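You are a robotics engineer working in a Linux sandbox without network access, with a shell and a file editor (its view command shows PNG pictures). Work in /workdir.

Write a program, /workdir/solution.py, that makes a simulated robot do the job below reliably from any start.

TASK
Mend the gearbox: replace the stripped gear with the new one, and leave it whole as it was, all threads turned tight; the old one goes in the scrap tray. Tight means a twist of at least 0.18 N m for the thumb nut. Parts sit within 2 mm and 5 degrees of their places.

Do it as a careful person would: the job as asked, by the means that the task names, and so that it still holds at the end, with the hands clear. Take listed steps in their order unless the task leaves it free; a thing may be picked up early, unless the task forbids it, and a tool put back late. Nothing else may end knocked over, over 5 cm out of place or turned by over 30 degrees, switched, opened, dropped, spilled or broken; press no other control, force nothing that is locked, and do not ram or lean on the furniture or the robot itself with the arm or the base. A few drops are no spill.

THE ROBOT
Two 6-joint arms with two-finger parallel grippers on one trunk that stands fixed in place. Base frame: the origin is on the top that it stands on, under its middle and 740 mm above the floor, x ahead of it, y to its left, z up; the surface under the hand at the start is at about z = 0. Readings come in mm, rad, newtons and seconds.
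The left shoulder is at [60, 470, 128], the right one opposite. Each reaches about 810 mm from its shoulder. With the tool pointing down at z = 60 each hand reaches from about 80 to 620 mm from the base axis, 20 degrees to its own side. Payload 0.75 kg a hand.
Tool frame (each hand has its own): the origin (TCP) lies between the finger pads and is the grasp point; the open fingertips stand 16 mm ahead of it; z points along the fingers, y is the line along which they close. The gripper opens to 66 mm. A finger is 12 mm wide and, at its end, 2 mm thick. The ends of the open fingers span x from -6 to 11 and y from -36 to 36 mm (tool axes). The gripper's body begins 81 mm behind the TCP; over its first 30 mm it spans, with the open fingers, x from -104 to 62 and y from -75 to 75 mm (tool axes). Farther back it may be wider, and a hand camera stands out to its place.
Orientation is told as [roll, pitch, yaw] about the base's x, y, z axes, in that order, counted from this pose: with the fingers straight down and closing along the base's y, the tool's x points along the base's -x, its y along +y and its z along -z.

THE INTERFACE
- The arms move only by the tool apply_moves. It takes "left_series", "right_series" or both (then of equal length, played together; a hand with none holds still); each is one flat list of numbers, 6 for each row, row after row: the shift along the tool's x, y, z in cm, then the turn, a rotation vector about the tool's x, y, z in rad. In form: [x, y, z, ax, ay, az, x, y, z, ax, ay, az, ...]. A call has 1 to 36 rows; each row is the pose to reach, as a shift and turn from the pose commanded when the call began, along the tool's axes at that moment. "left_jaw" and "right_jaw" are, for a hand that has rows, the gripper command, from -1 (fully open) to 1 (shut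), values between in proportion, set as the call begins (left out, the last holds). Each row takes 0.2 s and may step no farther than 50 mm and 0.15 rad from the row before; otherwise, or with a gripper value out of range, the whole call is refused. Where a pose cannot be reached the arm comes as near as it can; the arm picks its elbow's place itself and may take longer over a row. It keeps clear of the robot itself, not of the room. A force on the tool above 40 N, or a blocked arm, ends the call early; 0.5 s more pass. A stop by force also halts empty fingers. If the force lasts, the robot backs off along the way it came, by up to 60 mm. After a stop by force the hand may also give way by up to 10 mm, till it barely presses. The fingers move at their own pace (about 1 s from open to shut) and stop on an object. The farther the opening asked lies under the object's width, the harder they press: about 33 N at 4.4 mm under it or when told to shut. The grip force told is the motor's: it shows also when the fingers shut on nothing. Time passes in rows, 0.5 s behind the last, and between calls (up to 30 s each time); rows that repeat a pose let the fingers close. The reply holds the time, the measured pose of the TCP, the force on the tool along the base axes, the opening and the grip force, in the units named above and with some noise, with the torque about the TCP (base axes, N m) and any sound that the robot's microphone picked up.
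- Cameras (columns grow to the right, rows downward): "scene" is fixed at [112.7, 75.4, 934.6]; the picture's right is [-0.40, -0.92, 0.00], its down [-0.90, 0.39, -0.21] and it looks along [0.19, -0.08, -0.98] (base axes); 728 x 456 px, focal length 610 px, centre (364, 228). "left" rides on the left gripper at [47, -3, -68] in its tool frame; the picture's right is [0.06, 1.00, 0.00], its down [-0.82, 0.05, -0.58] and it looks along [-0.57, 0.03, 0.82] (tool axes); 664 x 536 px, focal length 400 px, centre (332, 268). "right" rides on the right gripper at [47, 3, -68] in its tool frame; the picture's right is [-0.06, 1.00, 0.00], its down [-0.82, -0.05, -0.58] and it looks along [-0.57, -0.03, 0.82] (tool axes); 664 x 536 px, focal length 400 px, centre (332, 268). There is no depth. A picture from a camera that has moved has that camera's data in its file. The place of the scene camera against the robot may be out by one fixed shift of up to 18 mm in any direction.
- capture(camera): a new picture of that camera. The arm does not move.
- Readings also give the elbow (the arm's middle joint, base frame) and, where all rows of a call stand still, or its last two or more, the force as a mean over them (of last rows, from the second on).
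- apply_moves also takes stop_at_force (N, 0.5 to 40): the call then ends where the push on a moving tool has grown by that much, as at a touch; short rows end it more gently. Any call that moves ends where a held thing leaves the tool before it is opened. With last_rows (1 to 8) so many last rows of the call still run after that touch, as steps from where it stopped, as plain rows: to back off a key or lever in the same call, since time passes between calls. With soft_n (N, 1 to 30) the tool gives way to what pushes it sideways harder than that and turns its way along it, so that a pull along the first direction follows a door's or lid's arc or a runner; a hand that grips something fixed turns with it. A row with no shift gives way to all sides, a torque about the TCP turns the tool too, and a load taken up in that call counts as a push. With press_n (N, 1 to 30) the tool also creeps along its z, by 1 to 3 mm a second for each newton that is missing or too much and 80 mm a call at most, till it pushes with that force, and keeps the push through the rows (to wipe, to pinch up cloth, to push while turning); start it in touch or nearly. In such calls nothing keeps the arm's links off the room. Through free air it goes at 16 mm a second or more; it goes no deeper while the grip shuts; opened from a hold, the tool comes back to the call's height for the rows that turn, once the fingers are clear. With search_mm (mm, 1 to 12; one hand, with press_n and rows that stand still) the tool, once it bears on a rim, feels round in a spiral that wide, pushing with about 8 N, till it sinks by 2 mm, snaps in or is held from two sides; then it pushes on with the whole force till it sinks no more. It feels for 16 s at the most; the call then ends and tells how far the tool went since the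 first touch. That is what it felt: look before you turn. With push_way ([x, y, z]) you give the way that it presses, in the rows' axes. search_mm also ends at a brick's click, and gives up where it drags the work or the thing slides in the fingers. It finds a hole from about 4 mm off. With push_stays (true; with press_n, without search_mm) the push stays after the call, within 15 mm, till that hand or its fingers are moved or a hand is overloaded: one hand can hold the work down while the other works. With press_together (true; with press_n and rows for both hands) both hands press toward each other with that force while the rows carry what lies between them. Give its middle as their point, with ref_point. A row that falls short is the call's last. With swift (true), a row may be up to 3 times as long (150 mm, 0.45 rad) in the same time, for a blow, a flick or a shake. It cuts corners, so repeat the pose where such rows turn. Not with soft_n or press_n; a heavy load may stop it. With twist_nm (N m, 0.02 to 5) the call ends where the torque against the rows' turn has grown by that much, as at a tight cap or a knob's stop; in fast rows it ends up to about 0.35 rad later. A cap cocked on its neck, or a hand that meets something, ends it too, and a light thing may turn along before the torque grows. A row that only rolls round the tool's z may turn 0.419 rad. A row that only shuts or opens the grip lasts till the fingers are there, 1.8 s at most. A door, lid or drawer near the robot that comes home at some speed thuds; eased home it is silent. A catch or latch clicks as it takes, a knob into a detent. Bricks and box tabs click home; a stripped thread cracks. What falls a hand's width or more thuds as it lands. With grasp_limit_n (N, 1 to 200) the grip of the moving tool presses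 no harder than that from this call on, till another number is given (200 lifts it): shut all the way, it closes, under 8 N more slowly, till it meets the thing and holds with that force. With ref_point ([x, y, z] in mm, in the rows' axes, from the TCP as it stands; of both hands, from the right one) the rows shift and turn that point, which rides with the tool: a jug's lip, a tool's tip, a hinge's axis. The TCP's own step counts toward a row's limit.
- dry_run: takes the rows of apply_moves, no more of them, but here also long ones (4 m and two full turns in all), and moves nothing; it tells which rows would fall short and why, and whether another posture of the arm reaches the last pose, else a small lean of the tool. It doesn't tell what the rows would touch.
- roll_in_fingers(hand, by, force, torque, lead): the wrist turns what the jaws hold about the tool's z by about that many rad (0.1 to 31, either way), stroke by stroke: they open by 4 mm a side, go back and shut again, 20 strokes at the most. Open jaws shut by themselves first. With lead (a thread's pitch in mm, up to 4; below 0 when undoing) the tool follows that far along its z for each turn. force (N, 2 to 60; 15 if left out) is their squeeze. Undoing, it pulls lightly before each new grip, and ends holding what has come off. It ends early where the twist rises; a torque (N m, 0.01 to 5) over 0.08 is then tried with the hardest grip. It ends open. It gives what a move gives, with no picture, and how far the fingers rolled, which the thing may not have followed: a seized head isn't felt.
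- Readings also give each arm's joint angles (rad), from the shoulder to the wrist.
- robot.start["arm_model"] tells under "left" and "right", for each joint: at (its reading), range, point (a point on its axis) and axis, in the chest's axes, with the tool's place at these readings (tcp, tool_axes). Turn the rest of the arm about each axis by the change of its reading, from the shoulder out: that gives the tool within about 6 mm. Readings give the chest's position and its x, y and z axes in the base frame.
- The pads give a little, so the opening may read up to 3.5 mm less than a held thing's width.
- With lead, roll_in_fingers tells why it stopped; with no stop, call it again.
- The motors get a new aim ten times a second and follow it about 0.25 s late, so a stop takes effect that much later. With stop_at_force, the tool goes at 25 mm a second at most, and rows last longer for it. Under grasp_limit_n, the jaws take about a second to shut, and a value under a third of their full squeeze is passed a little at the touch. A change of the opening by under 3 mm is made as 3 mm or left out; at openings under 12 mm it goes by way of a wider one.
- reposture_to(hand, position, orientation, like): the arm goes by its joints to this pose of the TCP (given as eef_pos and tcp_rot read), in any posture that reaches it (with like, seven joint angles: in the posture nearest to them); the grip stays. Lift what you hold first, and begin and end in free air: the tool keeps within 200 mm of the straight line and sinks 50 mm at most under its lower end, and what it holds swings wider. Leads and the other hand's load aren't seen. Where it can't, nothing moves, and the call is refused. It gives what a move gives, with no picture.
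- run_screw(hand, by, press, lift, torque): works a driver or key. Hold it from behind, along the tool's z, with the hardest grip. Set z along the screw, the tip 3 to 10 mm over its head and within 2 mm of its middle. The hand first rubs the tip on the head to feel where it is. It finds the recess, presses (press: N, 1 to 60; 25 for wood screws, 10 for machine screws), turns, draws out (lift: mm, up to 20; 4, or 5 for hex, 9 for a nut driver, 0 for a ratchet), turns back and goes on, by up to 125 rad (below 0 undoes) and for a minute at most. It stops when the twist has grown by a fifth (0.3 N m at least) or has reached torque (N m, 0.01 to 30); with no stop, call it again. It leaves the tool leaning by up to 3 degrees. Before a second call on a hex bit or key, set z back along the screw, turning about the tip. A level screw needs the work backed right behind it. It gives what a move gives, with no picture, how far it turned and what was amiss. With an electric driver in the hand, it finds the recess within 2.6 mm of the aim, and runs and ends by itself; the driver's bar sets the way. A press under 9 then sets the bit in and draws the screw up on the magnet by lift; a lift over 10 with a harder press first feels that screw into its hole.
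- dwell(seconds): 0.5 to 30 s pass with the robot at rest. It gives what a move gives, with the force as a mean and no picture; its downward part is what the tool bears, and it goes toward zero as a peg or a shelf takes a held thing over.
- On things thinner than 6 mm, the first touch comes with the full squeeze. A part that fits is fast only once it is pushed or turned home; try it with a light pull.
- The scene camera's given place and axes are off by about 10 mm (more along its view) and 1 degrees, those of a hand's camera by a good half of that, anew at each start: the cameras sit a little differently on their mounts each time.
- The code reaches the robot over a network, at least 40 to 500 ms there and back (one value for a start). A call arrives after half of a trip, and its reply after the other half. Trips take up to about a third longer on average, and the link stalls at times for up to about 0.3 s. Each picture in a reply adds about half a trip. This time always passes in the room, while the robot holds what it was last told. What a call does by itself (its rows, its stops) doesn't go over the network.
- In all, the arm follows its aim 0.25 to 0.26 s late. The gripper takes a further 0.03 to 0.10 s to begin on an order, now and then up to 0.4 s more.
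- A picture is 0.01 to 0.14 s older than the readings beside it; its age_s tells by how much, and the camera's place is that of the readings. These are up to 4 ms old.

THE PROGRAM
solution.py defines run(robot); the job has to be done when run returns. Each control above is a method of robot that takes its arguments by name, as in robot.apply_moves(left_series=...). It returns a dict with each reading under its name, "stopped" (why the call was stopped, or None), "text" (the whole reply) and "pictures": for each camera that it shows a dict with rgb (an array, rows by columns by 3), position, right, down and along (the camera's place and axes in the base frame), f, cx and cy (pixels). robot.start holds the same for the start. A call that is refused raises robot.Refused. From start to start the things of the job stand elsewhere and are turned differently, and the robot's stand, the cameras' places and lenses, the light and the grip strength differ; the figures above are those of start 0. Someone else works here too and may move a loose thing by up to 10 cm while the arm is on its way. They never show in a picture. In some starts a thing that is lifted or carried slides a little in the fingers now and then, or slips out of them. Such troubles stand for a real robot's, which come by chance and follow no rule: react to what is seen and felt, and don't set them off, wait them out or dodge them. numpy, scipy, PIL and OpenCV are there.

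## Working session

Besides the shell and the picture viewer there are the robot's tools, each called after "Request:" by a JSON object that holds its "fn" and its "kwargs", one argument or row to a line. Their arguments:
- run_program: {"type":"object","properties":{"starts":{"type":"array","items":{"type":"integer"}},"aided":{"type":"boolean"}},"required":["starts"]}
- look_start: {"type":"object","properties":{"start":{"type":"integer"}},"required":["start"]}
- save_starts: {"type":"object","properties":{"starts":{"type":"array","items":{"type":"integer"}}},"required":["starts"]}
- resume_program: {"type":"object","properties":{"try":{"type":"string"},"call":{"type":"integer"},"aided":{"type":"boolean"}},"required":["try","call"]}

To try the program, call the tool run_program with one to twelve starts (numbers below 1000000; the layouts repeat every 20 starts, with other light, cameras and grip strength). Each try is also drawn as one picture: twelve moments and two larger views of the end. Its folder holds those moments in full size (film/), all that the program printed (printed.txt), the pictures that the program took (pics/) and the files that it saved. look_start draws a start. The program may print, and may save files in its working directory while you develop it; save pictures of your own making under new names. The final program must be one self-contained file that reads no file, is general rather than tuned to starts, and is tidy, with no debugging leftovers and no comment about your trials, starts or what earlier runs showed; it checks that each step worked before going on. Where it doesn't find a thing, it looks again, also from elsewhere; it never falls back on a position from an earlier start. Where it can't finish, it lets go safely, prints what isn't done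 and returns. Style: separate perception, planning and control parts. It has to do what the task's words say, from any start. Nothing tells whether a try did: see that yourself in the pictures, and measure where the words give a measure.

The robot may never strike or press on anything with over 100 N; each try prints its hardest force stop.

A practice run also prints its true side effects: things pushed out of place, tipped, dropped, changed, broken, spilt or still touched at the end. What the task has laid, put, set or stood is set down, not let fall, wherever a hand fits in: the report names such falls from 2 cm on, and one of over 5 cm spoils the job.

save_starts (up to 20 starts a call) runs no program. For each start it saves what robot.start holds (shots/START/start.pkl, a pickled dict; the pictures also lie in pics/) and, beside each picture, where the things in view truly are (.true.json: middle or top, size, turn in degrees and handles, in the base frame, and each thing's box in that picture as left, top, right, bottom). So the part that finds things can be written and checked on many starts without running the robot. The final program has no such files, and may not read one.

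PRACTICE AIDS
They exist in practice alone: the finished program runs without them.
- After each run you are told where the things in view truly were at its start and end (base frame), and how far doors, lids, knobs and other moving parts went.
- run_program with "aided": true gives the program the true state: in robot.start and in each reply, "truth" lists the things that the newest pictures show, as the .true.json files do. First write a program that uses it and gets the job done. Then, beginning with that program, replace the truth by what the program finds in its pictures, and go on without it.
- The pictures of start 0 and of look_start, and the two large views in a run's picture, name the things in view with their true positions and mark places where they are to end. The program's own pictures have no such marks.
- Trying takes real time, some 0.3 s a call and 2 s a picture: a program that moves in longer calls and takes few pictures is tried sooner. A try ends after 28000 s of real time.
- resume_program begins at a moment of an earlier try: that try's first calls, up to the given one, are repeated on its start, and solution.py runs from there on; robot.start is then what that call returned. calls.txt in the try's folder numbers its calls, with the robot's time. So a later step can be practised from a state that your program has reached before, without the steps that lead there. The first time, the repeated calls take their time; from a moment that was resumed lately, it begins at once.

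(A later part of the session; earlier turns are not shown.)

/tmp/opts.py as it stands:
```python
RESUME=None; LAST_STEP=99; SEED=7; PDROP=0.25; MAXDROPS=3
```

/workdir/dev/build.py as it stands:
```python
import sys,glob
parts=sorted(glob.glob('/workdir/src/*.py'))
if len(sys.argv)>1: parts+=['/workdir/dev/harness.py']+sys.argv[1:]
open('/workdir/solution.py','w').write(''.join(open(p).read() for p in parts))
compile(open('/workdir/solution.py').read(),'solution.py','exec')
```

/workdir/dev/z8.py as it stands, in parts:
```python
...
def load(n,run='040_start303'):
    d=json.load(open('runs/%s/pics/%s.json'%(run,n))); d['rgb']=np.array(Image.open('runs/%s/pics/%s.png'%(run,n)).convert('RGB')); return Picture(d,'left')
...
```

```bash
cd /workdir; cat src/70_job.py
```

```text
# =====================================================================
# The job
# =====================================================================

class Hands:
    """What the hands can do with one part: look for it, pick it up, lay it down, fit it on."""
    SURVEY = {"right": ((320, -20, 10), (330, -200, 10)), "left": ((320, 60, 10), (300, 270, 10))}
    # Views of the gearbox to calibrate on: how far toward the arm's own end, distance, twist of the hand.
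    VIEWS = ((0, 260, 0), (0.5, 200, 1.1), (0.5, 200, -1.1), (0.8, 180, 2.3),
             (0, 220, 0.5), (0, 220, -0.5), (0.5, 240, 1.7), (0.5, 240, -1.7))
    # Offsets to try in turn when a part does not go on.
    PECKS = ((0, 0), (0, 0), (0, 0), (1, 0), (-1, 0), (0, 1), (0, -1), *product((1.3, -1.3), repeat=2))

    def __init__(self, robot):
        self.bench = Bench(robot.start)
        self.planner = Planner(self.bench)
        self.arms = {side: Arm(robot, side, self.bench.calibration) for side in SIDES}
        self.seat_known = {side: self.bench.see_fingers(Picture(robot.start["pictures"][side], side), arm.opening)
                           for side, arm in self.arms.items()}
        self.arm = self.arms["left"]
        self.nut_seats = {}     # the height at which each nut was seen while it was still tight

    @property
    def held(self):
        return next((part for part in self.bench.parts if part.grip is not None), None)

    def use(self, side):
        """Make this arm the working one, after the other has gone out of its way."""
        if self.arm.side != side:
            self.rest()
            self.arm = self.arms[side]
        return self.arm

    def rest(self):
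        self.travel(self.planner.rest_pose(self.arm.side))

    def clear_of_bench(self, tool):
        """A pose raised, if need be, until the hand and its load pass over the gearbox."""
        part = self.held
        return at_height(tool, max(tool[2, 3], CLEAR_HEIGHT + hang(tool, part, part and part.grip)))

    def rise(self, pace=20):
        """Go straight up until the hand and its load are clear of the gearbox."""
        arm, part = self.arm, self.held
        start, clear = arm.tool, self.clear_of_bench(arm.tool)
        for extra in (0, 8):
            if arm.tool[2, 3] < clear[2, 3] - 6:
                arm.move(shifted(clear, extra * Z), pace, free=extra > 0)
            if not arm.in_step:
                arm.regain_step()
        if part and arm.tool[2, 3] < clear[2, 3] - 15:
            arm.move(start, 5, free=False)
            self.let_go(part)
            part.lost = part.astray = True
            raise Setback(f"the {part.name} is caught")

    def travel(self, target, **options):
        """Go to a pose by a way that is clear of everything on the bench."""
        clear = self.clear_of_bench(target)
        self.rise()
        self.arm.move(clear, 45, rest=2, **options)
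        if target[2, 3] < clear[2, 3]:
            self.arm.move(target, 25, rest=2)

    def look_at(self, side, point, distance, twist=0.0):
        arm = self.use(side)
        with suppress(OutOfReach):
            self.travel(self.planner.viewpoint(side, np.asarray(point, float), distance, twist),
                        opening=None if self.held else Arm.FULL_OPENING)
        picture = arm.look()
        if not self.seat_known[side] and not self.held:
            self.seat_known[side] = self.bench.see_fingers(picture.uncovered(), arm.opening)
        return self.bench.aim_picture(picture)

    def look_near(self, point, distance, twist=0.0):
        """Look at a point with the nearer hand, and take the gearbox's measure too if it is close by."""
        picture = self.look_at(self.planner.nearest_side(point), point, distance, twist)
        if self.bench.over_gearbox(pose(point), 60):
            self.bench.see_gearbox(picture)
        return picture

    def survey(self):
        """Find the gearbox, calibrate both arms on it, and map the bench."""
        bench, pictures, found = self.bench, [], False
        for side, points in self.SURVEY.items():
            for point in points:
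                pictures.append(self.look_at(side, point, 380))
                found |= bench.see_gearbox(pictures[-1]) if found else bench.see_gearbox(pictures[-1], 260, np.pi)
            if not found:
                self.find_gearbox(np.pi)
                found = True
            end, good = STUDS[SIDES.index(side)], 0
            for share, distance, twist in self.VIEWS:
                if good < 4:
                    point = carry(bench.gearbox, (share * end, 0, 70))
                    pictures.append(self.look_at(side, point, distance, -twist * np.sign(end)))
                    good += bench.see_gearbox(pictures[-1])
            if good < 3:
                raise Setback(f"the {side} camera does not make out the gearbox")
            bench.orient_gearbox(pictures)
        bench.map_ground(pictures)
        for part in (bench.new, bench.tray):
            bench.find_lying(pictures, part, 450)
        self.planner.reserve_room()

    def search_points(self, middle):
        """Points to look at: where a thing was, round about there, and then the whole bench."""
        middle = np.r_[middle[:2], BOARD_TOP]
        near = [(middle, 300, 0.0), (middle, 300, 1.5), (middle, 300, -1.5)]
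        near += [(middle + 110 * way, 330, 0.0) for way in (Y, -X, -Y, X)]
        bench = product((350, 180, 30, -30, -180, -350), (220, 380))
        return near + [(np.array([x, y, BOARD_TOP]), 380, 0.0) for y, x in bench]

    def find_gearbox(self, swing=np.pi / 2):
        """Look for the gearbox until it is seen, turned by no more than swing from how it stood."""
        for point, distance, twist in self.search_points(self.bench.gearbox[:3, 3]):
            side = self.arm.side if self.held else self.planner.nearest_side(point)
            if self.bench.see_gearbox(self.look_at(side, point, distance, twist), 300, swing):
                return
        raise NotSeen("the gearbox is not to be seen")

    def find(self, part):
        """Look for a lost part until it is seen."""
        bench, pictures, tried = self.bench, [], []
        for point, distance, twist in self.search_points(part.place[:3, 3]):
            pictures.append(self.look_near(point, distance, twist))
            if part.kind is TRAY:
                if bench.find_lying(pictures[-1:], part, np.linalg.norm(point - part.place[:3, 3]) + 200):
                    return
            elif len(pictures) >= 3:
                for guess in bench.guess_poses(pictures[-3:], part, point, 90)[:3]:
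                    middle = part.kind.middle_of(guess)
                    if sum(np.linalg.norm(middle - other) < 20 for other in tried) < 2:
                        tried.append(middle)
                        if self.examine(part, middle):
                            return
        raise NotSeen(f"the {part.name} is not to be seen")

    def examine(self, part, point):
        """Look closely, from three sides, whether and how a part lies at a point."""
        bench = self.bench
        pictures = [self.look_near(point, 200, twist) for twist in (-1.8, 0, 1.8)]
        if bench.over_gearbox(pose(point)) and sum(bench.see_seated(picture, part) for picture in pictures) > 1:
            part.seated, part.place, part.lost = True, None, False
            part.astray &= part.kind is not NUT
            return True
        guesses = bench.guess_poses(pictures, part, point, 20)
        return bool(guesses) and bench.see_astray(pictures, part, guesses[0])

    def sight_gearbox(self, needed=True):
        """Measure the gearbox, and what is held, from where the hand is."""
        picture, part = self.arm.look(), self.held
        if part and not self.bench.see_held(picture, part) and needed:
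            raise Setback(f"the {part.name} cannot be made out in the fingers")
        before = self.bench.gearbox
        if not self.bench.see_gearbox(picture) and needed and self.bench.gearbox_in_view(picture):
            self.find_gearbox()
            raise Setback("the gearbox was not where it had been")
        if np.abs(change_between(before, self.bench.gearbox) * (1, 1, 1, 100, 100, 100)).max() > 10:
            raise Setback("the gearbox has been moved")
        return picture

    def sight_part(self, part, sigma):
        """Measure a part that is to be picked up; search the picture if it is not where it was."""
        if part.seated:
            self.sight_gearbox()
            return
        picture, before = self.arm.look(), part.place
        if not self.bench.see_lying(picture, part, sigma):
            if part.astray or not self.bench.find_lying([picture], part, 140):
                part.lost = True
                raise Setback(f"the {part.name} is not where it was")
        if np.linalg.norm(part.place[:3, 3] - before[:3, 3]) > 5 * sigma:
            raise Setback(f"the {part.name} has been moved")

    def close_in(self, part, grip, tool):
        """Bring the open fingers round a part, looking on the way down."""
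        def grasp_pose(height):
            target = holding(part, self.bench.pose_of(part), grip, tool)
            return shifted(target, height * (Z if part.seated else -target[:3, 2]))

        self.bench.calibration.gearbox_moved(1.0)
        self.travel(grasp_pose(60 if part.seated else 100), opening=grip_opening(part.kind, grip))
        self.sight_part(part, 4)
        self.arm.move(grasp_pose(28), 20, rest=2)
        self.sight_part(part, 2.5)
        self.arm.move(grasp_pose(0), 8)
        if self.arm.settle(grasp_pose(0)) > 3:
            raise Setback(f"the fingers did not get round the {part.name}")

    def reach_for(self, part):
        """Bring the open fingers of the hand that suits best round a part."""
        side, grip, _ = self.planner.choose_grasp(part)
        self.use(side)
        self.close_in(part, grip, self.planner.tool_at_part(side, part, grip)[1])

    def take_hold(self, part, where):
        """Note that the fingers have shut on a part at where."""
        part.grip = inverse(self.arm.tool) @ where
        part.grip[1, 3] -= part.kind.middle_of(part.grip)[1]
        part.seated, part.place, part.misses = False, None, ()

    def pick_up(self, part, side, grip):
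        arm, seated, tool = self.use(side), part.seated, self.planner.tool_at_part(side, part, grip)[1]
        part.misses += () if seated else (tool,)
        self.close_in(part, grip, tool)
        if seated and part.kind is NUT:
            self.take_hold(part, self.unscrew(part))
        else:
            arm.grasp(grip_width(part.kind, grip))
            self.take_hold(part, self.bench.pose_of(part))
        if part.astray and not seated:
            arm.move(arm.tool @ pose(-20 * Z), 5, free=False)
        self.rise(5 if seated or part.astray else 15)
        self.bench.calibration.gearbox_moved(1.5 * (seated or part.astray))
        if not self.bench.see_held(arm.look(), part):
            raise Setback(f"the {part.name} cannot be made out in the fingers")

    def push_out(self, part):
        """Push a part that no grasp fits round into the open, with the shut fingers."""
        part.lost = True
        side, tool, shift = self.planner.choose_push(part)
        part.misses += (tool,)
        arm = self.use(side)
        self.travel(shifted(tool, 25 * Z), opening=0)
        for offset in (0 * Z, shift):
            arm.move(shifted(tool, offset), 4, free=False, stop_at_force=20)
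        self.rise(8)

    def hand_over(self, part):
        """Turn over a part that is held by its underside: the other hand takes it by its top in mid-air."""
        giver, taker = self.arm, self.arms[other_side(self.arm.side)]
        offer, take = self.planner.choose_meeting(giver.side, part)
        self.travel(offer)
        self.bench.see_held(giver.look(), part)
        keeper, where = giver, giver.tool @ part.grip
        self.arm, part.place, part.grip, part.astray = taker, where, None, True
        try:
            self.close_in(part, grip_for(part.kind, 0), take)
            taker.grasp(part.kind.width)
            keeper, where = taker, part.place
        finally:
            self.arm = self.arms[other_side(keeper.side)]
            with suppress(Setback):
                self.arm.release(Arm.FULL_OPENING if keeper is taker else part.kind.width + 20)
                self.arm.move(self.arm.tool @ pose(-100 * Z), 15, free=False)
                self.rest()
            self.arm, part.lost = keeper, False
            self.take_hold(part, where)
        if not self.bench.see_held(taker.look(), part):
            raise Setback(f"the {part.name} cannot be made out in the fingers")

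    def let_go(self, part):
        """Open the fingers and note where the part then is."""
        part.place, part.grip, part.astray = self.arm.tool @ part.grip, None, False
        self.arm.release(min(self.arm.opening + 16, Arm.FULL_OPENING))

    def lower_onto(self, part, where, tool):
        """Lower the held part from just above until it rests at where, let it go and draw back."""
        arm = self.arm
        target = holding(part, where, footing(part.grip), tool)
        for depth in (3, 6, 9, 12, 15):
            arm.move(shifted(target, -depth * Z), 4, free=False)
            height = arm.tool[2, 3] - target[2, 3]
            if height > 1.8 - depth:
                break
        if height > 4.5:
            raise Setback(f"something is in the way under the {part.name}")
        self.let_go(part)
        part.place = at_height(levelled(part.place), min(part.place[2, 3], where[2, 3] + 2))
        arm.move(shifted(arm.tool, 45 * Z), 15, rest=2)
        if not self.bench.see_lying(arm.look(), part, 2.5):
            part.lost = True
            raise Setback(f"the {part.name} is not where it was laid")

    def tip_down(self, part):
        """Set a part that is held from the side on the edge of its underside, from where it tips upright."""
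        nearest = grip_for(part.kind, np.clip(lean_of(part.grip), -0.6, 0.6))
        spot, tool = self.planner.choose_spot(self.arm.side, part, nearest, self.arm.tool)
        tool = at_height(tool, spot[2, 3] + hang(tool, part, part.grip))
        self.travel(shifted(tool, 20 * Z))
        self.arm.move(tool, 4, free=False)
        self.let_go(part)
        part.lost = True
        self.arm.move(self.arm.tool @ pose(-40 * Z), 10, free=False)

    def lay_aside(self, part, next_side=None):
        if abs(lean_of(part.grip)) > UNDERNEATH:
            self.hand_over(part)
        if abs(lean_of(part.grip)) > SIDEWAYS:
            self.tip_down(part)
            return
        where = self.arm.tool @ part.grip
        spot, tool = self.planner.choose_spot(self.arm.side, part, footing(part.grip), where, next_side)
        self.travel(shifted(tool, 25 * Z))
        self.bench.see_held(self.arm.look(), part)
        try:
            self.lower_onto(part, spot, tool)
        except Setback:
            self.bench.block(spot)
            raise

    def lay_in_tray(self, part):
        bench, side, tray = self.bench, self.arm.side, self.bench.tray
        tool = self.planner.tool_at_tray(side, part, part.grip)[1]
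        self.travel(shifted(tool, 45 * Z))
        picture = self.arm.look()
        bench.see_held(picture, part)
        if not bench.see_lying(picture, tray, 3):
            tray.lost = True
            raise Setback("the scrap tray is not where it was")
        floor = flat_pose(*tray.place[:2, 3], BOARD_TOP + TRAY_FLOOR)
        self.arm.move(shifted(holding(part, floor, part.grip, tool), 12 * Z), 12)
        self.lower_onto(part, floor, tool)

    def fit_on(self, part):
        """Thread the held part onto its pin or studs and lower it as far as it goes by itself."""
        bench, arm = self.bench, self.arm
        entry = STUD_TOP if part.kind in (BAR, NUT) else PIN_TOP
        bottom = part.seat[2, 3] + THREAD_LENGTH * (part.kind is NUT)
        cost, tool = self.planner.tool_at_seat(arm.side, part, part.grip)
        if not cost < self.planner.TOO_HARD:
            raise Setback(f"the {part.name} sits too askew in the fingers")

        def over(height, offset=(0, 0)):
            return holding(part, bench.gearbox @ shifted(at_height(part.seat, height), (*offset, 0)), part.grip, tool)

        def highest():
            ends = np.outer((-1, 1), X) * (STUDS[1] if part.kind is BAR else 0)
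            return carry(arm.tool @ part.grip, ends)[:, 2].max()

        bench.calibration.gearbox_moved(1.0)
        for aside in (0, 55, -55):
            self.travel(over(CLEAR_HEIGHT, (0, aside)))
            if bench.gearbox_in_view(self.sight_gearbox()):
                break
        if aside:
            self.travel(over(CLEAR_HEIGHT))
        for offset in self.PECKS:
            arm.move(over(entry + 4, offset), 8)
            arm.settle(over(entry + 4, offset), 1.0)
            self.sight_gearbox()
            arm.settle(over(entry + 4, offset), 0.5)
            arm.move(over(entry - 8, offset), 2, free=False)
            bench.calibration.gearbox_moved(0.5)
            self.sight_gearbox(needed=False)
            if highest() < entry - 4:
                break
            arm.move(shifted(arm.tool, 6 * Z), 4, free=False)
        else:
            raise Setback(f"the {part.name} does not go on")
        arm.move(over(bottom - 2.5), 4, free=False)
        self.let_go(part)
        part.seated = True
        bench.calibration.gearbox_moved(1.0)
        if part.kind is not NUT:
            self.check_seat(part)
        part.place = None

    def check_seat(self, part):
        """Draw back from a part that has been fitted, and see that it sits."""
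        self.arm.move(shifted(self.arm.tool, 40 * Z), 15, rest=2)
        if not self.bench.see_seated(self.sight_gearbox(needed=False), part):
            part.seated, part.lost = False, True
            raise Setback(f"the {part.name} does not sit in its place")

    # Threads. The wrist turns the nut in strokes, and between them the open fingers go back and are centred anew.

    STROKE, TIGHT = 2.9, 0.21

    def regrip(self, nut, angle):
        """Take the nut on its stud with the wrist at this angle; tell how high it stands over its seat."""
        bench, arm, grip = self.bench, self.arm, grip_for(NUT, 0)
        if abs(angle - arm.roll_angle) > 0.1:
            arm.roll(angle - arm.roll_angle)
        arm.wait(1)
        bench.calibration.gearbox_moved(1.0)
        picture = self.sight_gearbox(needed=False)
        seat = bench.pose_of(nut)
        where = bench.fit_part(picture, nut, shifted(seat, THREAD_LENGTH / 2 * Z), (1.5, 1.5, 3, 0.01, 0.01, 0.01))
        if where is None:
            nut.seated, nut.place, nut.lost = False, seat, True
            raise Setback(f"the {nut.name} cannot be made out on its stud")
        if arm.settle(holding(nut, levelled(where), grip, arm.tool)) > 3:
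            raise Setback(f"the fingers did not get round the {nut.name}")
        arm.grasp(NUT.width)
        return where[2, 3] - self.nut_seats.setdefault(nut, np.clip(where[2, 3], seat[2, 3] - 2, seat[2, 3] + 2))

    def unscrew(self, nut):
        """Turn the nut until it is well off its thread, and tell its pose; the fingers end shut on it."""
        spare = 0
        for _ in range(16):
            spare += self.regrip(nut, self.STROKE) > THREAD_LENGTH - 1.3
            self.arm.roll(-2 * self.STROKE)
            if spare == 2:
                return shifted(self.bench.pose_of(nut), THREAD_LENGTH * Z)
            self.arm.release(NUT.width + 16)
        raise Setback(f"the {nut.name} does not come loose")

    def screw_down(self, nut):
        """Turn a nut that stands on its stud down to its seat, slowly toward the end, and tighten it."""
        arm, heights = self.arm, []
        for _ in range(16):
            heights.append(self.regrip(nut, -self.STROKE))
            if len(heights) > 3 and heights[-1] > max(heights[-4] - 1.0, 1.0):
                break
            near = heights[-1] < 2 * THREAD_PITCH
            stopped = not arm.roll(2 * self.STROKE, 1.5 * THREAD_PITCH, 0.17 if near else 0.4, twist_nm=0.12)
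            arm.release(NUT.width + 16)
            twist = self.tighten(nut) if near and (stopped or heights[-1] < 0) else 0.0
            if twist > self.TIGHT:
                print(f"The {nut.name} is tight: it took {twist:.2f} N m.")
                return
        raise Setback(f"the {nut.name} does not turn tight")

    def tighten(self, nut):
        """Turn the seated nut on in small steps; tell the twist that it took, less the wrist's own friction."""
        arm = self.arm

        def twist_after_step():
            arm.roll(0.05)
            return arm.twist

        arm.roll(-self.STROKE - arm.roll_angle)
        friction = np.mean([twist_after_step() for _ in range(7)][1:])
        height = self.regrip(nut, arm.roll_angle)
        twists, best = [0.0] * 3, 0.0
        while best < self.TIGHT + 0.06 and len(twists) < 33:
            twists.append(twist_after_step() - friction)
            best = max(best, np.mean(twists[-3:]))
        arm.release(NUT.width + 16)
        return best if height < 1.5 * THREAD_PITCH else 0.0


class Job(Hands):
    """The steps in their order. Each is tried again from whatever state a setback has left."""

    def recover(self):
        """Get the working hand into free air, and note what has become of its load."""
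        arm, part = self.arm, self.held
        arm.load = None
        if part:
            arm.wait(5)
            if arm.opening > 8.5:       # more than a pin
                arm.load = arm.opening
            else:
                part.place, part.grip, part.lost, part.astray = arm.tool @ part.grip, None, True, True
        if not self.held:
            arm.wait(3, opening=max(arm.opening + 12, 36))
        self.rise(8)
        self.bench.calibration.gearbox_moved(3.0)

    def persist(self, step, *arguments, tries=10):
        """Do a step, and again after a setback; tell whether it worked in the end."""
        used = 0
        while used < tries:
            try:
                if used:
                    self.recover()
                step(*arguments)
                return True
            except (Setback, ValueError) as setback:
                print(f"Setback: {setback}.")
                used += getattr(setback, "tries", 1)
        return False

    def retrieve(self, part):
        """Bring a part that is lost, has fallen or is still in the hand to a spot where it lies well."""
        for _ in range(4):
            if part.lost:
                self.find(part)
            if part.astray and part.grip is None:
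                grasp = self.planner.choose_rescue(part)
                try:
                    if grasp:
                        self.pick_up(part, *grasp)
                    else:
                        self.push_out(part)
                finally:
                    part.lost = part.place is not None
            if part.grip is not None:
                self.lay_aside(part)
            if not part.lost:
                return
        raise Setback(f"the {part.name} does not come to lie upright")

    def fetch(self, part, tool_at_goal=None):
        """Get a part into the hand that can take it to its goal, by way of a spot that both reach if need be."""
        for detour in self.planner.DETOURS:
            try:
                side, grip, next_side = self.planner.choose_grasp(part, tool_at_goal, detour)
            except Setback:
                part.astray = not part.seated
                raise
            self.pick_up(part, side, grip)
            if not next_side:
                return
            self.lay_aside(part, next_side)
        raise Setback(f"the {part.name} cannot be passed on")

    def take_out(self, part):
        self.retrieve(part)
        if part.seated:
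            self.fetch(part)
            self.lay_aside(part)

    def scrap(self, part):
        self.retrieve(part)
        if self.bench.tray.lost:
            self.find(self.bench.tray)
        if not self.bench.in_tray(part):
            self.fetch(part, self.planner.tool_at_tray)
            self.lay_in_tray(part)

    def put_in(self, part):
        self.retrieve(part)
        if not part.seated:
            self.fetch(part, self.planner.tool_at_seat)
            self.fit_on(part)
        elif part.kind is NUT:
            self.reach_for(part)
        if part.kind is NUT:
            self.screw_down(part)

    def inspect(self):
        """See that the bar and its nuts hold the gears in, and that the stripped gear still lies in the tray."""
        bench = self.bench
        for part in (*bench.nuts[::-1], bench.bar):
            pictures = (self.look_near(bench.pose_of(part)[:3, 3], 150, twist) for twist in (0.0, 1.5, -1.5))
            if not any(bench.see_seated(picture, part) for picture in pictures):
                raise Setback(f"the {part.name} is not seen in its place")
        if not bench.old.lost and bench.old.grip is None:
            bench.old.lost = not bench.see_lying(self.look_near(bench.old.place[:3, 3], 200), bench.old, 4)
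        self.scrap(bench.old)

    def withdraw(self):
        """Lay down what is still held, and draw the hand clear."""
        self.recover()
        if self.held:
            self.lay_aside(self.held)
        self.rest()

    def abandon(self):
        """Lower what is held until it touches something, let go of it and draw the hand clear."""
        part = self.held
        if part:
            table = at_height(self.arm.tool, hang(self.arm.tool, part, part.grip))
            with suppress(Setback):
                self.arm.move(table, 4, free=False, stop_at_force=15)
            self.let_go(part)
        self.rest()

    def steps(self):
        bench = self.bench
        yield "look the bench over", self.survey, ()
        for part in (*bench.nuts, bench.bar, bench.red, bench.blue):
            yield f"take the {part.name} off", self.take_out, (part,)
        yield "put the stripped gear in the scrap tray", self.scrap, (bench.old,)
        for part in (bench.new, bench.blue, bench.red, bench.bar, *bench.nuts):
            yield f"fit the {part.name}", self.put_in, (part,)
        yield "check the work", self.inspect, ()

    def run(self):
        steps = list(self.steps())
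        for done, (_, step, arguments) in enumerate(steps):
            if not self.persist(step, *arguments):
                print("Not done: " + "; ".join(name for name, _, _ in steps[done:]) + ".")
                break
        if not self.persist(self.withdraw, tries=3):
            self.persist(self.abandon, tries=2)


def run(robot):
    Job(robot).run()
```

Request:
{"fn": "save_starts", "kwargs": {
  "starts": [618]
}}

```text
shots/618: start.pkl, pics/000_scene.true.json, pics/000_right.true.json, pics/000_left.true.json
```

```bash
cd /workdir; python3 - <<'E'
import pickle,glob,numpy as np
s=pickle.load(open('shots/618/start.pkl','rb'))
print(s['text'][:1500])
import solution as S
m=s['arm_model']['left']; print(m)
E
ls shots; cat runs/056_start618/printed.txt | head -30; cat dev/b.sh; cat dev/rp.py | head -60
```

```text
t: 0.0
left_eef_pos: [287.3, 24.8, 264.6]
left_tcp_rot: [0.018, 0.009, -0.007]
left_wrist_force: [0.4, -0.1, 1.0]
left_ft_torque: [-0.05, -0.02, 0.0]
left_gripper_width: 65.9
left_grasp_force: 0.0
left_joint angles: [1.098, 0.799, 0.0, 0.169, 0.0, 2.192, 1.091]
left_elbow: [177.1, 242.0, 294.1]
right_eef_pos: [313.8, -326.0, 353.0]
right_tcp_rot: [-0.008, 0.016, 0.004]
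right_wrist_force: [0.0, 0.6, -0.4]
right_ft_torque: [0.01, -0.01, 0.02]
right_gripper_width: 65.9
right_grasp_force: 0.1
right_joint angles: [0.515, -0.129, 0.0, 1.29, 0.0, 2.0, 0.513]
right_elbow: [77.9, -459.9, 433.2]
chest position: [-0.0, -0.0, 127.9]
chest axes: [[1.0, 0.0004, 0.0], [-0.0004, 1.0, 0.0], [0.0, 0.0, 1.0]]
{'at': [1.09868, 0.79954, 0.0, 0.17, 0.0007, 2.19248, 1.09118], 'range': [[-3.05433, 3.05433], [-1.81514, 1.22173], [0.0, 0.0], [0.03491, 3.10669], [-3.05433, 3.05433], [-1.8326, 2.19911], [-3.05433, 3.05433]], 'point': [[60.0, 470.0, -48.0], [60.0, 470.0, 0.0], [60.0, 470.0, 0.0], [176.7, 241.5, 166.4], [251.7, 94.6, 279.5], [289.2, 21.1, 336.1], [288.2, 23.0, 231.4]], 'axis': [[0.0, 0.0, -1.0], [0.8906, 0.4548, 0.0], [0.0, 0.0, 0.0], [0.8906, 0.4548, 0.0], [-0.3751, 0.7345, -0.5656], [0.8908, 0.4545, -0.0005], [0.0098, -0.018, 0.9998]], 'slides': [False, False, False, False, False, False, False], 'tcp': [287.4, 24.7, 136.4], 'tool_axes': [[-0.9999, 0.0069, 0.0092], [0.0071, 0.9998, 0.018], [-0.009, 0.018, -0.9998]]}
0
1
10
11
12
13
14
15
16
17
18
19
2
3
4
5
6
618
7
8
9
Setback: the left arm was stopped: stopped in row 17 (left hand): the arm was blocked; the commanded pose is now the measured one.
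Setback: the left arm fell short of its goal.
Setback: the left arm fell short of its goal.
Setback: the left arm fell short of its goal.
Setback: the left arm was stopped: stopped in row 18 (left hand): the arm was blocked; the commanded pose is now the measured one.
Setback: the left arm fell short of its goal.
Setback: the left arm fell short of its goal.
Setback: the left arm fell short of its goal.
Setback: the left arm fell short of its goal.
Setback: the left arm fell short of its goal.
Not done: look the bench over; take the left nut off; take the right nut off; take the bar off; take the red gear off; take the blue gear off; put the stripped gear in the scrap tray; fit the new gear; fit the blue gear; fit the red gear; fit the bar; fit the left nut; fit the right nut; check the work.
Setback: the left arm fell short of its goal.
Setback: the left arm fell short of its goal.
Setback: the left arm fell short of its goal.
Setback: the left arm fell short of its goal.
Setback: the left arm was stopped: stopped in row 19 (left hand): the arm was blocked; the commanded pose is now the measured one.
#!/bin/sh
# dev/b.sh [folder call [last step]] : traced build
if [ -n "$1" ] && [ "$1" != - ]; then R="('$1',$2)"; else R=None; fi
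echo "RESUME=$R; LAST_STEP=${3:-99}" > /tmp/opts.py
python3 /workdir/dev/build.py /tmp/opts.py /workdir/dev/trace.py
"""dev: rp.py run lo hi : compact replies"""
import sys,re
run,lo,hi=sys.argv[1],int(sys.argv[2]),int(sys.argv[3]); L=open('/workdir/runs/%s/replies.txt'%run).read().split('\n')
for i,l in enumerate(L):
    m=re.match(r'#(\d+) (\w+) (.*)',l)
    if m and lo<=int(m[1])<=hi:
        if m[2]=='capture': continue
        r=L[i+1]; g=lambda k:(re.search(k+r': (\[.*?\]|\S+)',r) or [0,''])[1].replace(' ','')
        c=re.search(r'(\d+) rows last \[(.*?)\]',m[3]); c='%sr %s'%(c[1],','.join('%.2g'%float(x) for x in c[2].split(','))) if c else m[2][:5]
        j=re.search(r"jaw': (\S{1,5})",m[3]); x=' '.join(s for s in r.split(' | ') if s.startswith(('stopped','heard')))
        print(m[1],c if len(sys.argv)>4 else c.split()[0],'j'+j[1] if j else '',g('eef_pos'),'F',g('wrist_force'),'T',g('ft_torque'),'w',g('gripper_width'),'q6',g('joint angles').split(',')[-1][:-1],x[:70])
```

View /workdir/runs/056_start618/pics/000_scene.png

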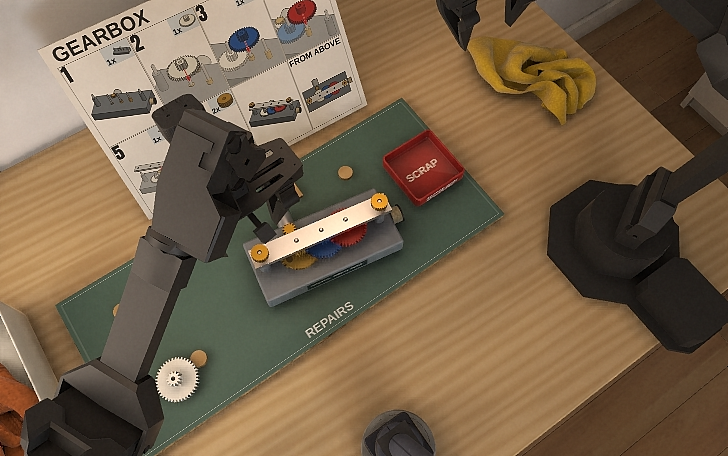

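```bash
cd /workdir; python3 - <<'E'
import pickle,glob,numpy as np
np.set_printoptions(precision=3,suppress=True,linewidth=200)
for i in list(range(20))+[618]:
    s=pickle.load(open(f'shots/{i}/start.pkl','rb'))
    print(i,s['left_eef_pos'],np.array(s['left_joint angles'])[[0,1,3,5]],s['right_eef_pos'],np.array(s['right_joint angles'])[[0,1,3,5]])
E
ls runs | grep -E 'start[0-9]*(18|38|58|78|98)$'; cat src/30_fit.py | sed -n 1,140p
```

```text
0 [318.3, 153.7, 235.0] [0.885 0.185 1.311 1.669] [323.8, -139.3, 235.1] [0.897 0.237 1.234 1.689]
1 [323.7, 140.5, 234.8] [0.895 0.237 1.239 1.689] [328.3, -127.1, 234.5] [0.906 0.284 1.168 1.71 ]
2 [355.8, 219.6, 235.5] [0.702 0.108 1.412 1.639] [279.2, -71.9, 280.7] [1.068 0.419 0.803 1.939]
3 [333.1, 118.3, 264.6] [0.911 0.353 0.963 1.848] [276.4, -80.2, 268.5] [1.065 0.356 0.944 1.859]
4 [333.9, 116.1, 234.2] [0.913 0.335 1.096 1.733] [310.4, -168.0, 235.8] [0.878 0.124 1.389 1.646]
5 [319.2, 152.3, 234.6] [0.887 0.192 1.302 1.67 ] [336.0, -105.5, 233.9] [0.922 0.375 1.035 1.754]
6 [343.8, 238.1, 235.4] [0.686 0.038 1.501 1.625] [279.1, -69.6, 258.9] [1.07  0.393 0.92  1.848]
7 [316.2, 158.3, 235.5] [0.883 0.166 1.335 1.662] [330.2, -123.8, 234.4] [0.908 0.3   1.147 1.717]
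8 [317.5, 154.7, 235.4] [0.885 0.178 1.318 1.665] [321.8, -143.0, 234.8] [0.895 0.223 1.257 1.682]
9 [396.0, 471.4, 277.5] [-0.003 -0.052  1.466  1.747] [325.6, -357.5, 284.1] [ 0.401 -0.208  1.611  1.759]
10 [310.8, 168.6, 234.9] [0.876 0.126 1.389 1.648] [319.9, -148.9, 270.6] [0.89  0.22  1.141 1.801]
11 [348.2, 52.7, 232.8] [0.965 0.66  0.559 1.95 ] [303.4, -181.8, 235.8] [0.871 0.073 1.456 1.632]
12 [358.3, 215.4, 234.9] [0.707 0.127 1.388 1.649] [326.9, -131.8, 234.2] [0.902 0.267 1.196 1.7  ]
13 [312.4, 165.6, 235.5] [0.878 0.136 1.375 1.651] [333.8, -112.6, 258.2] [0.916 0.367 0.965 1.833]
14 [345.0, 69.9, 233.3] [0.951 0.546 0.757 1.862] [354.6, -221.1, 235.6] [0.702 0.103 1.417 1.641]
15 [326.4, 133.4, 234.7] [0.902 0.264 1.201 1.7  ] [315.8, -157.4, 235.1] [0.885 0.168 1.333 1.662]
16 [330.7, 124.0, 234.3] [0.908 0.302 1.143 1.717] [318.9, -150.3, 270.0] [0.89  0.215 1.15  1.798]
17 [322.4, 145.0, 234.4] [0.892 0.218 1.265 1.679] [328.0, -129.8, 276.2] [0.902 0.311 0.99  1.864]
18 [287.8, 3.0, 232.7] [1.117 0.846 0.199 2.117] [354.9, -300.8, 265.7] [ 0.52  -0.045  1.499  1.707]
19 [314.3, 163.0, 283.6] [0.878 0.178 1.155 1.831] [331.8, -116.6, 233.8] [0.915 0.328 1.107 1.73 ]
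618 [287.3, 24.8, 264.6] [1.098 0.799 0.169 2.192] [313.8, -326.0, 353.0] [ 0.515 -0.129  1.29   2.   ]
029_start118
036_start178
038_start218
039_start238
041_start318
044_start418
055_start538
056_start618


# =====================================================================
# Perception: pictures, search by colour, fitting shapes to edges
# =====================================================================

# Ranges of log(red / green), log(blue / green) and log(brightness), taken against the board.
COLOURS = {
    "green": ((-0.11, 0.09), (-0.09, 0.09), (-1.0, 0.6)),
    "grey": ((0.11, 0.33), (-0.04, 0.24), (-0.5, 9)),
    "white": ((0.11, 0.33), (-0.04, 0.24), (0.25, 9)),
    "wood": ((0.27, 0.52), (-0.33, -0.07), (0.0, 9)),
    "red": ((0.55, 9), (-0.25, 0.3), (-9, 9)),
    "blue": ((-9, 0.15), (0.28, 9), (-9, 9)),
    "brass": ((0.15, 0.7), (-9, -0.34), (-9, 9)),
}


class Picture:
    def __init__(self, data, side=None, joints=None):
        self.side, self.joints = side, joints
        self.rgb = np.asarray(data["rgb"], np.uint8)
        self.focal, self.middle = data["f"], np.array([data["cx"], data["cy"]]) - 0.5
        axes = np.array([data["right"], data["down"], data["along"]], float).T
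        self.camera = pose(data["position"], Rotation.from_matrix(axes).as_matrix())
        self.tones = cv2.GaussianBlur(np.sqrt(self.rgb.astype(np.float32) / 255), (0, 0), 0.7)
        self.open = np.ones(self.rgb.shape[:2], np.uint8)

    def pixels(self, points):
        """Pixels of points in the camera's frame."""
        return points[..., :2] / np.maximum(points[..., 2:], 1.0) * self.focal + self.middle

    def cover_fingers(self, mount, opening):
        for outline in on_both_fingers(FINGER_COVER, opening):
            corners = self.pixels(carry(inverse(mount), outline))
            cv2.fillPoly(self.open, [corners.round().astype(np.int32)], 0)
        self.open = cv2.erode(self.open, np.ones((7, 7), np.uint8))

    def uncovered(self):
        whole = copy(self)
        whole.open = np.ones_like(self.open)
        return whole

    def shows(self, points):
        """Which points, in the camera's frame, fall on an uncovered part of the picture."""
        spots = self.pixels(points).round().astype(int)
        inside = (points[:, 2] > 20) & np.all((spots > 3) & (spots < np.array(self.open.shape[::-1]) - 4), axis=1)
        inside[inside] = self.open[spots[inside, 1], spots[inside, 0]] > 0
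        return inside

    @cached_property
    def tints(self):
        """Each pixel's colour against that of the green board, which takes out light and colour cast."""
        red, green, blue = np.log(cv2.GaussianBlur(self.rgb, (0, 0), 1.0).astype(np.float32) + 4).transpose(2, 0, 1)
        tints = np.dstack([red - green, blue - green, np.maximum(np.maximum(red, green), blue)])
        board = (red < green - 0.04) & (blue < green + 0.05) & (red + blue < 2 * green - 0.14) & (green > 3.5)
        board &= self.open > 0
        usual = (-0.19, -0.1, np.median(tints[..., 2][self.open > 0]) - 0.3)
        return tints - np.float32(np.median(tints[board], axis=0) if board.sum() > 3000 else usual)

    def colour_at(self, name, points, unseen):
        """How well points in the base frame match a colour ("red", "not red", "red or blue"), from 0 to 1."""
        ahead = carry(inverse(self.camera), points.reshape(-1, 3))
        shown = self.shows(ahead)
        columns, rows = self.pixels(ahead[shown]).round().astype(int).T
        tints, match = self.tints[rows, columns], 0
        for low, high in (np.transpose(COLOURS[word]) for word in name.split() if word in COLOURS):
            inside = np.minimum(tints - low, high - tints) / (0.05, 0.05, 0.25) + 0.5
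            match = np.maximum(match, np.clip(inside, 0, 1).prod(1))
        if name.endswith("glare"):
            match = np.maximum(match, self.rgb[rows, columns, :2].min(1) > 245)
        values = np.full(len(ahead), unseen, np.float32)
        values[shown] = 1 - match if name.startswith("not") else match
        return values.reshape(points.shape[:-1])

    @cached_property
    def edge_gaps(self):
        """For each of eight directions, how far each pixel is from an edge that runs that way."""
        smooth = cv2.GaussianBlur(self.tones, (0, 0), 1.0)
        slopes = np.array([cv2.Sobel(smooth, cv2.CV_32F, *order) for order in ((1, 0), (0, 1))])
        strongest = (slopes ** 2).sum(0).argmax(-1)
        across, down = np.take_along_axis(slopes, strongest[None, ..., None], -1)[..., 0]
        edges = cv2.Canny(np.int16(1000 * across), np.int16(1000 * down), 45, 80, L2gradient=True) > 0
        way = np.arctan2(across, -down)
        return np.array([cv2.distanceTransform(np.uint8(~edges | (np.abs(np.sin(way - k * np.pi / 8)) > 0.4)),
                                               cv2.DIST_L2, 3) for k in range(8)])

    def edges_across(self, spots, ways, reach):
        """Offsets and strengths of the edges met when going across each spot's way."""
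        normals = ways[:, ::-1] * (1, -1)
        offsets = np.arange(-reach - 1, reach + 1.1, 0.5)
        profile = 0
        for along in (-1.2, 0, 1.2):
            track = ((spots + along * ways)[:, None] + offsets[:, None] * normals[:, None]).astype(np.float32)
            profile = profile + cv2.remap(self.tones, track[..., 0], track[..., 1], cv2.INTER_CUBIC,
                                          borderMode=cv2.BORDER_REPLICATE) / 3
        slope = profile[:, 2:] - profile[:, :-2]
        grey = slope.mean(2, keepdims=True)
        slope = np.sqrt(grey[..., 0] ** 2 + 4 * ((slope - grey) ** 2).sum(2))
        before, here, after = slope[:, :-2], slope[:, 1:-1], slope[:, 2:]
        peak = (here > before) & (here >= after)
        exact = offsets[2:-2] + 0.25 * (before - after) / np.minimum(before - 2 * here + after, -1e-9)
        return normals, np.where(peak, exact, 0), peak * (here ** 2 / (here ** 2 + 0.02 ** 2)) ** 2


def level_grid(xs, ys, z):
    return np.stack(np.broadcast_arrays(xs[:, None], ys[None, :], z), axis=-1).astype(float)


def search_colours(picture, colours, near, reach, turns=(0.0,), cell=3.0, count=3):
    """The level poses, within reach of near, at which a pattern of colours matches best; with their scores."""
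    margin = int(max(np.linalg.norm(points, axis=1).max() for _, _, points in colours) / cell) + 1
    half = int(reach / cell)
    steps, size = cell * np.arange(-half - margin, half + margin + 1), 2 * half + 1
    layers = [picture.colour_at(name, level_grid(near[0, 3] + steps, near[1, 3] + steps, near[2, 3] + z), 0.25)
              for name, z, _ in colours]
    yaws = yaw_of(near) + np.asarray(turns)
    scores = np.ones((len(yaws), size, size), np.float32)
    for score, yaw in zip(scores, yaws):
        for layer, (_, _, points) in zip(layers, colours):
            corners = (points @ turn(yaw * Z)[:2, :2].T / cell).round().astype(int) + margin
            score *= sum(layer[i:i + size, j:j + size] for i, j in corners) / len(corners)
    best = cv2.GaussianBlur(scores.max(0), (0, 0), 0.8) ** (1 / len(colours))
    found, apart = [], int(20 / cell)
    for _ in range(count):
        i, j = np.unravel_index(best.argmax(), best.shape)
        place = near[:3, 3] + cell * np.array([i - half, j - half, 0])
        found.append((flat_pose(*place, yaws[scores[:, i, j].argmax()]), best[i, j]))
        best[max(i - apart, 0):i + apart, max(j - apart, 0):j + apart] = 0
    return found


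def likeness(pictures, part, places, axes, width):
    """How well a part matches the pictures' edges and colours at each of many poses, given by its waist."""
    def placed(points):
        return places[:, None] + (points - part.kind.waist * Z) @ axes.transpose(0, 2, 1)

    points, ways = part.kind.wire
    outline, further = placed(points), placed(points + ways)
    inner, outer = (placed(lifted(flat, part.kind.waist)) for flat in (part.kind.face[1][::2], part.kind.around[::2]))
```

```bash
cd /workdir; cp solution.py dev/old/solution_056.py; cp -r src dev/old/src_056; cat dev/trace.py | head -80; dev/b.sh - 0 1
```

```text
# ---------------------------------------------------------------- dev tracing (writes trace.txt; stdout stays short)
import traceback
_T=open('trace.txt','w'); _R=[None]
def say(*a):
    _T.write('#%d t%.0f '%(_R[0].n,_R[0].last.get('t',0))+' '.join(str(x) for x in a)+'\n'); _T.flush()
def _short(x):
    if isinstance(x,Part): return x.name
    if isinstance(x,np.ndarray) and x.shape==(4,4): return str(x[:3,3].round(1))
    if isinstance(x,np.ndarray) and x.shape==(3,): return str(x.round(1))
    if isinstance(x,(float,np.floating)): return '%.2f'%x
    if isinstance(x,(str,bool,int,np.bool_)) or x is None: return str(x)
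    return ''
def _wrap(cls,name,before=False,after=True):
    f=getattr(cls,name)
    def g(s,*a,**k):
        if before: say('>',name,*map(_short,a))
        try: r=f(s,*a,**k)
        except Setback as e:
            if not getattr(e,'said',0): say('!!',name,e); e.said=1
            raise
        if after: say(' ',name,*map(_short,a),'=',*(map(_short,r) if isinstance(r,tuple) else [_short(r)]),*_LAST); _LAST.clear()
        return r
    setattr(cls,name,g)
_LAST=[]
def _fitwrap(name):
    f=globals()[name]
    def g(p,shapes,expected,doubt,*a):
        n=len(_LAST); fit=f(p,shapes,expected,doubt,*a); d=change_between(expected,fit.seen); del _LAST[n:]
        _LAST.append('[%.2f n%d c%.0f d(%.1f %.1f %.1f|%.1f %.1f)]'%(fit.share,fit.count,fit.cost,*d[:3],*np.degrees(d[3:5]))); return fit
    globals()[name]=g
_fitwrap('fit_shapes'); _fitwrap('fit_thing')
for _n in ('see_gearbox','rate_part','find_lying','see_fingers','see_astray'): _wrap(Bench,_n)
for _n in ('pick_up','lay_aside','lay_in_tray','fit_on','unscrew','screw_down','find','find_gearbox','recover','let_go','hand_over','tip_down','push_out','examine','inspect'): _wrap(Job if _n in ('recover','inspect') else Hands,_n,True,False)
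for _n in ('regrip','tighten'): _wrap(Hands,_n)
for _n in ('choose_grasp','choose_spot','choose_rescue','choose_push'): _wrap(Planner,_n)
_roll=Arm.roll
def _roll2(a,angle,*r,**k):
    b=a.roll_angle; ok=_roll(a,angle,*r,**k)
    if abs(angle)<.1: _T.write(' %.2f/%.2f'%(a.roll_angle,a.twist))
    elif k: say('  roll %.2f -> %.2f'%(b,a.roll_angle),ok,'twist %.2f'%a.twist)
    return ok
Arm.roll=_roll2
_look=Arm.look
def _look2(a):
    p=_look(a); job=_JOB[0]; n=a.robot.n
    dump('p_%03d.pkl'%n,dict(middle=p.middle,f=p.focal,camera=p.camera,tool=a.tool,opening=a.opening,box=job.bench.gearbox,side=a.side,joints=a.joints,truth=a.robot.truth,png=_PN[0],cal=a.calibration,parts=[(q.name,q.seated,q.place,q.grip,q.lost) for q in job.bench.parts]))
    cv2.imwrite('i_%03d.jpg'%n,p.rgb[...,::-1],[cv2.IMWRITE_JPEG_QUALITY,97])
    return p
Arm.look=_look2; _PN=[0]; _JOB=[None]
_settle=Arm.settle
def _settle2(a,t,*r,**k):
    n=a.robot.n; m=_settle(a,t,*r,**k); say('  settle',a.robot.n-n,'%.2f'%m,'stretch %.0f'%a.chain.stretch(t)); return m
Arm.settle=_settle2
_persist=Job.persist
def _persist2(job,step,*a,**k):
    at=[i for i,(n,s,g) in enumerate(job.steps()) if s==step and g==a]
    if not at: return _persist(job,step,*a,**k)
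    job.at=at[0]; job.arm.wait(1)
    dump('ck_%d.pkl'%_R[0].n,job); say('== STEP',job.at,step.__name__,*map(_short,a),'CK')
    return _persist(job,step,*a,**k)
Job.persist=_persist2
_wp=Bench.weigh_pose
def _wp2(b,*a):
    n=len(_LAST); r=_wp(b,*a); del _LAST[n:]; return r
Bench.weigh_pose=_wp2
def _report(job):
    for side in SIDES:
        try: job.look_at(side,job.bench.gearbox[:3,3],330)
        except Exception as e: print('report',e)
    job.rest()
def run(robot):
    t0=time.time()
    if RESUME:
        robot=_R[0]=Spy(robot,RESUME[1]); job=_JOB[0]=undump('/workdir/runs/%s/ck_%d.pkl'%RESUME,robot); first=job.at
    else:
        robot=_R[0]=Spy(robot); job=_JOB[0]=Job(robot); first=0
    try:
        for name,step,a in list(job.steps())[first:LAST_STEP+1]:
            if not job.persist(step,*a): print('Not done:',name); break
```

Request:
{"fn": "run_program", "kwargs": {
  "starts": [618],
  "aided": true
}}

```text
start 618: the program ran to its end; ended at 84 s after 46 calls; force stops 0; side effects: none; picture: runs/058_start618/film.png
truly, at the start (base frame, mm): gearbox housing middle [320.0, -91.0, 58.0], turned -99.0 degrees; new gear middle [255.0, 206.0, 23.0], turned -28.0 degrees; blue gear middle [305.0, -78.0, 65.0], turned -99.0 degrees; red gear middle [299.0, -117.0, 73.0], turned -99.0 degrees; bridge bar middle [305.0, -78.0, 89.0], turned -99.0 degrees; thumb nut middle [320.0, 15.0, 100.0], turned -99.0 degrees; thumb nut middle [291.0, -171.0, 100.0], turned -99.0 degrees; stripped gear middle [312.0, -40.0, 57.0], turned -99.0 degrees; scrap top [332.0, -291.0, 14.0], turned -89.0 degrees; repair board middle [328.0, -23.0, 9.0], turned -89.0 degrees; scrap tray middle [332.0, -291.0, 23.0], turned -89.0 degrees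; gearbox leaflet middle [602.0, -86.0, 133.0], turned -92.0 degrees; duster middle [375.0, -571.0, 16.0], its own corners [[297.0, -621.0, 1.0], [269.0, -544.0, 10.0], [463.0, -561.0, 1.0], [377.0, -660.0, 4.0]], 30% lying open
truly, at the end (base frame, mm): gearbox housing middle [320.0, -91.0, 58.0], turned -99.0 degrees; new gear middle [255.0, 206.0, 23.0], turned -28.0 degrees; blue gear middle [305.0, -78.0, 65.0], turned -99.0 degrees; red gear middle [299.0, -117.0, 73.0], turned -99.0 degrees; bridge bar middle [305.0, -78.0, 89.0], turned -99.0 degrees; thumb nut middle [320.0, 15.0, 100.0], turned -99.0 degrees; thumb nut middle [291.0, -171.0, 100.0], turned -99.0 degrees; stripped gear middle [312.0, -40.0, 57.0], turned -99.0 degrees; scrap top [332.0, -291.0, 14.0], turned -89.0 degrees; scrap tray middle [332.0, -291.0, 23.0], turned -89.0 degrees; duster middle [375.0, -571.0, 16.0], its own corners [[297.0, -621.0, 1.0], [269.0, -544.0, 10.0], [463.0, -561.0, 1.0], [377.0, -660.0, 4.0]], 30% lying open
Setback: the left arm was stopped: stopped in row 17 (left hand): the arm was blocked; the commanded pose is now the measured one.
Setback: the left arm fell short of its goal.
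Setback: the left arm fell short of its goal.
Setback: the left arm was stopped: stopped in row 18 (left hand): the arm was blocked; the commanded pose is now the measured one.
Setback: the left arm fell short of its goal.
Setback: the left arm fell short of its goal.
Setback: the left arm was stopped: stopped in row 18 (left hand): the arm was blocked; the commanded pose is now the measured one.
Setback: the left arm was stopped: stopped in row 19 (left hand): the arm was blocked; the commanded pose is now the measured one.
Setback: the left arm fell short of its goal.
Setback: the left arm fell short of its goal.
Not done: look the bench over
Setback: the left arm fell short of its goal.
Setback: the left arm fell short of its goal.
Setback: the left arm fell short of its goal.
Setback: the left arm fell short of its goal.
Setback: the left arm was stopped: stopped in row 19 (left hand): the arm was blocked; the commanded pose is now the measured one.
real 105 s
```

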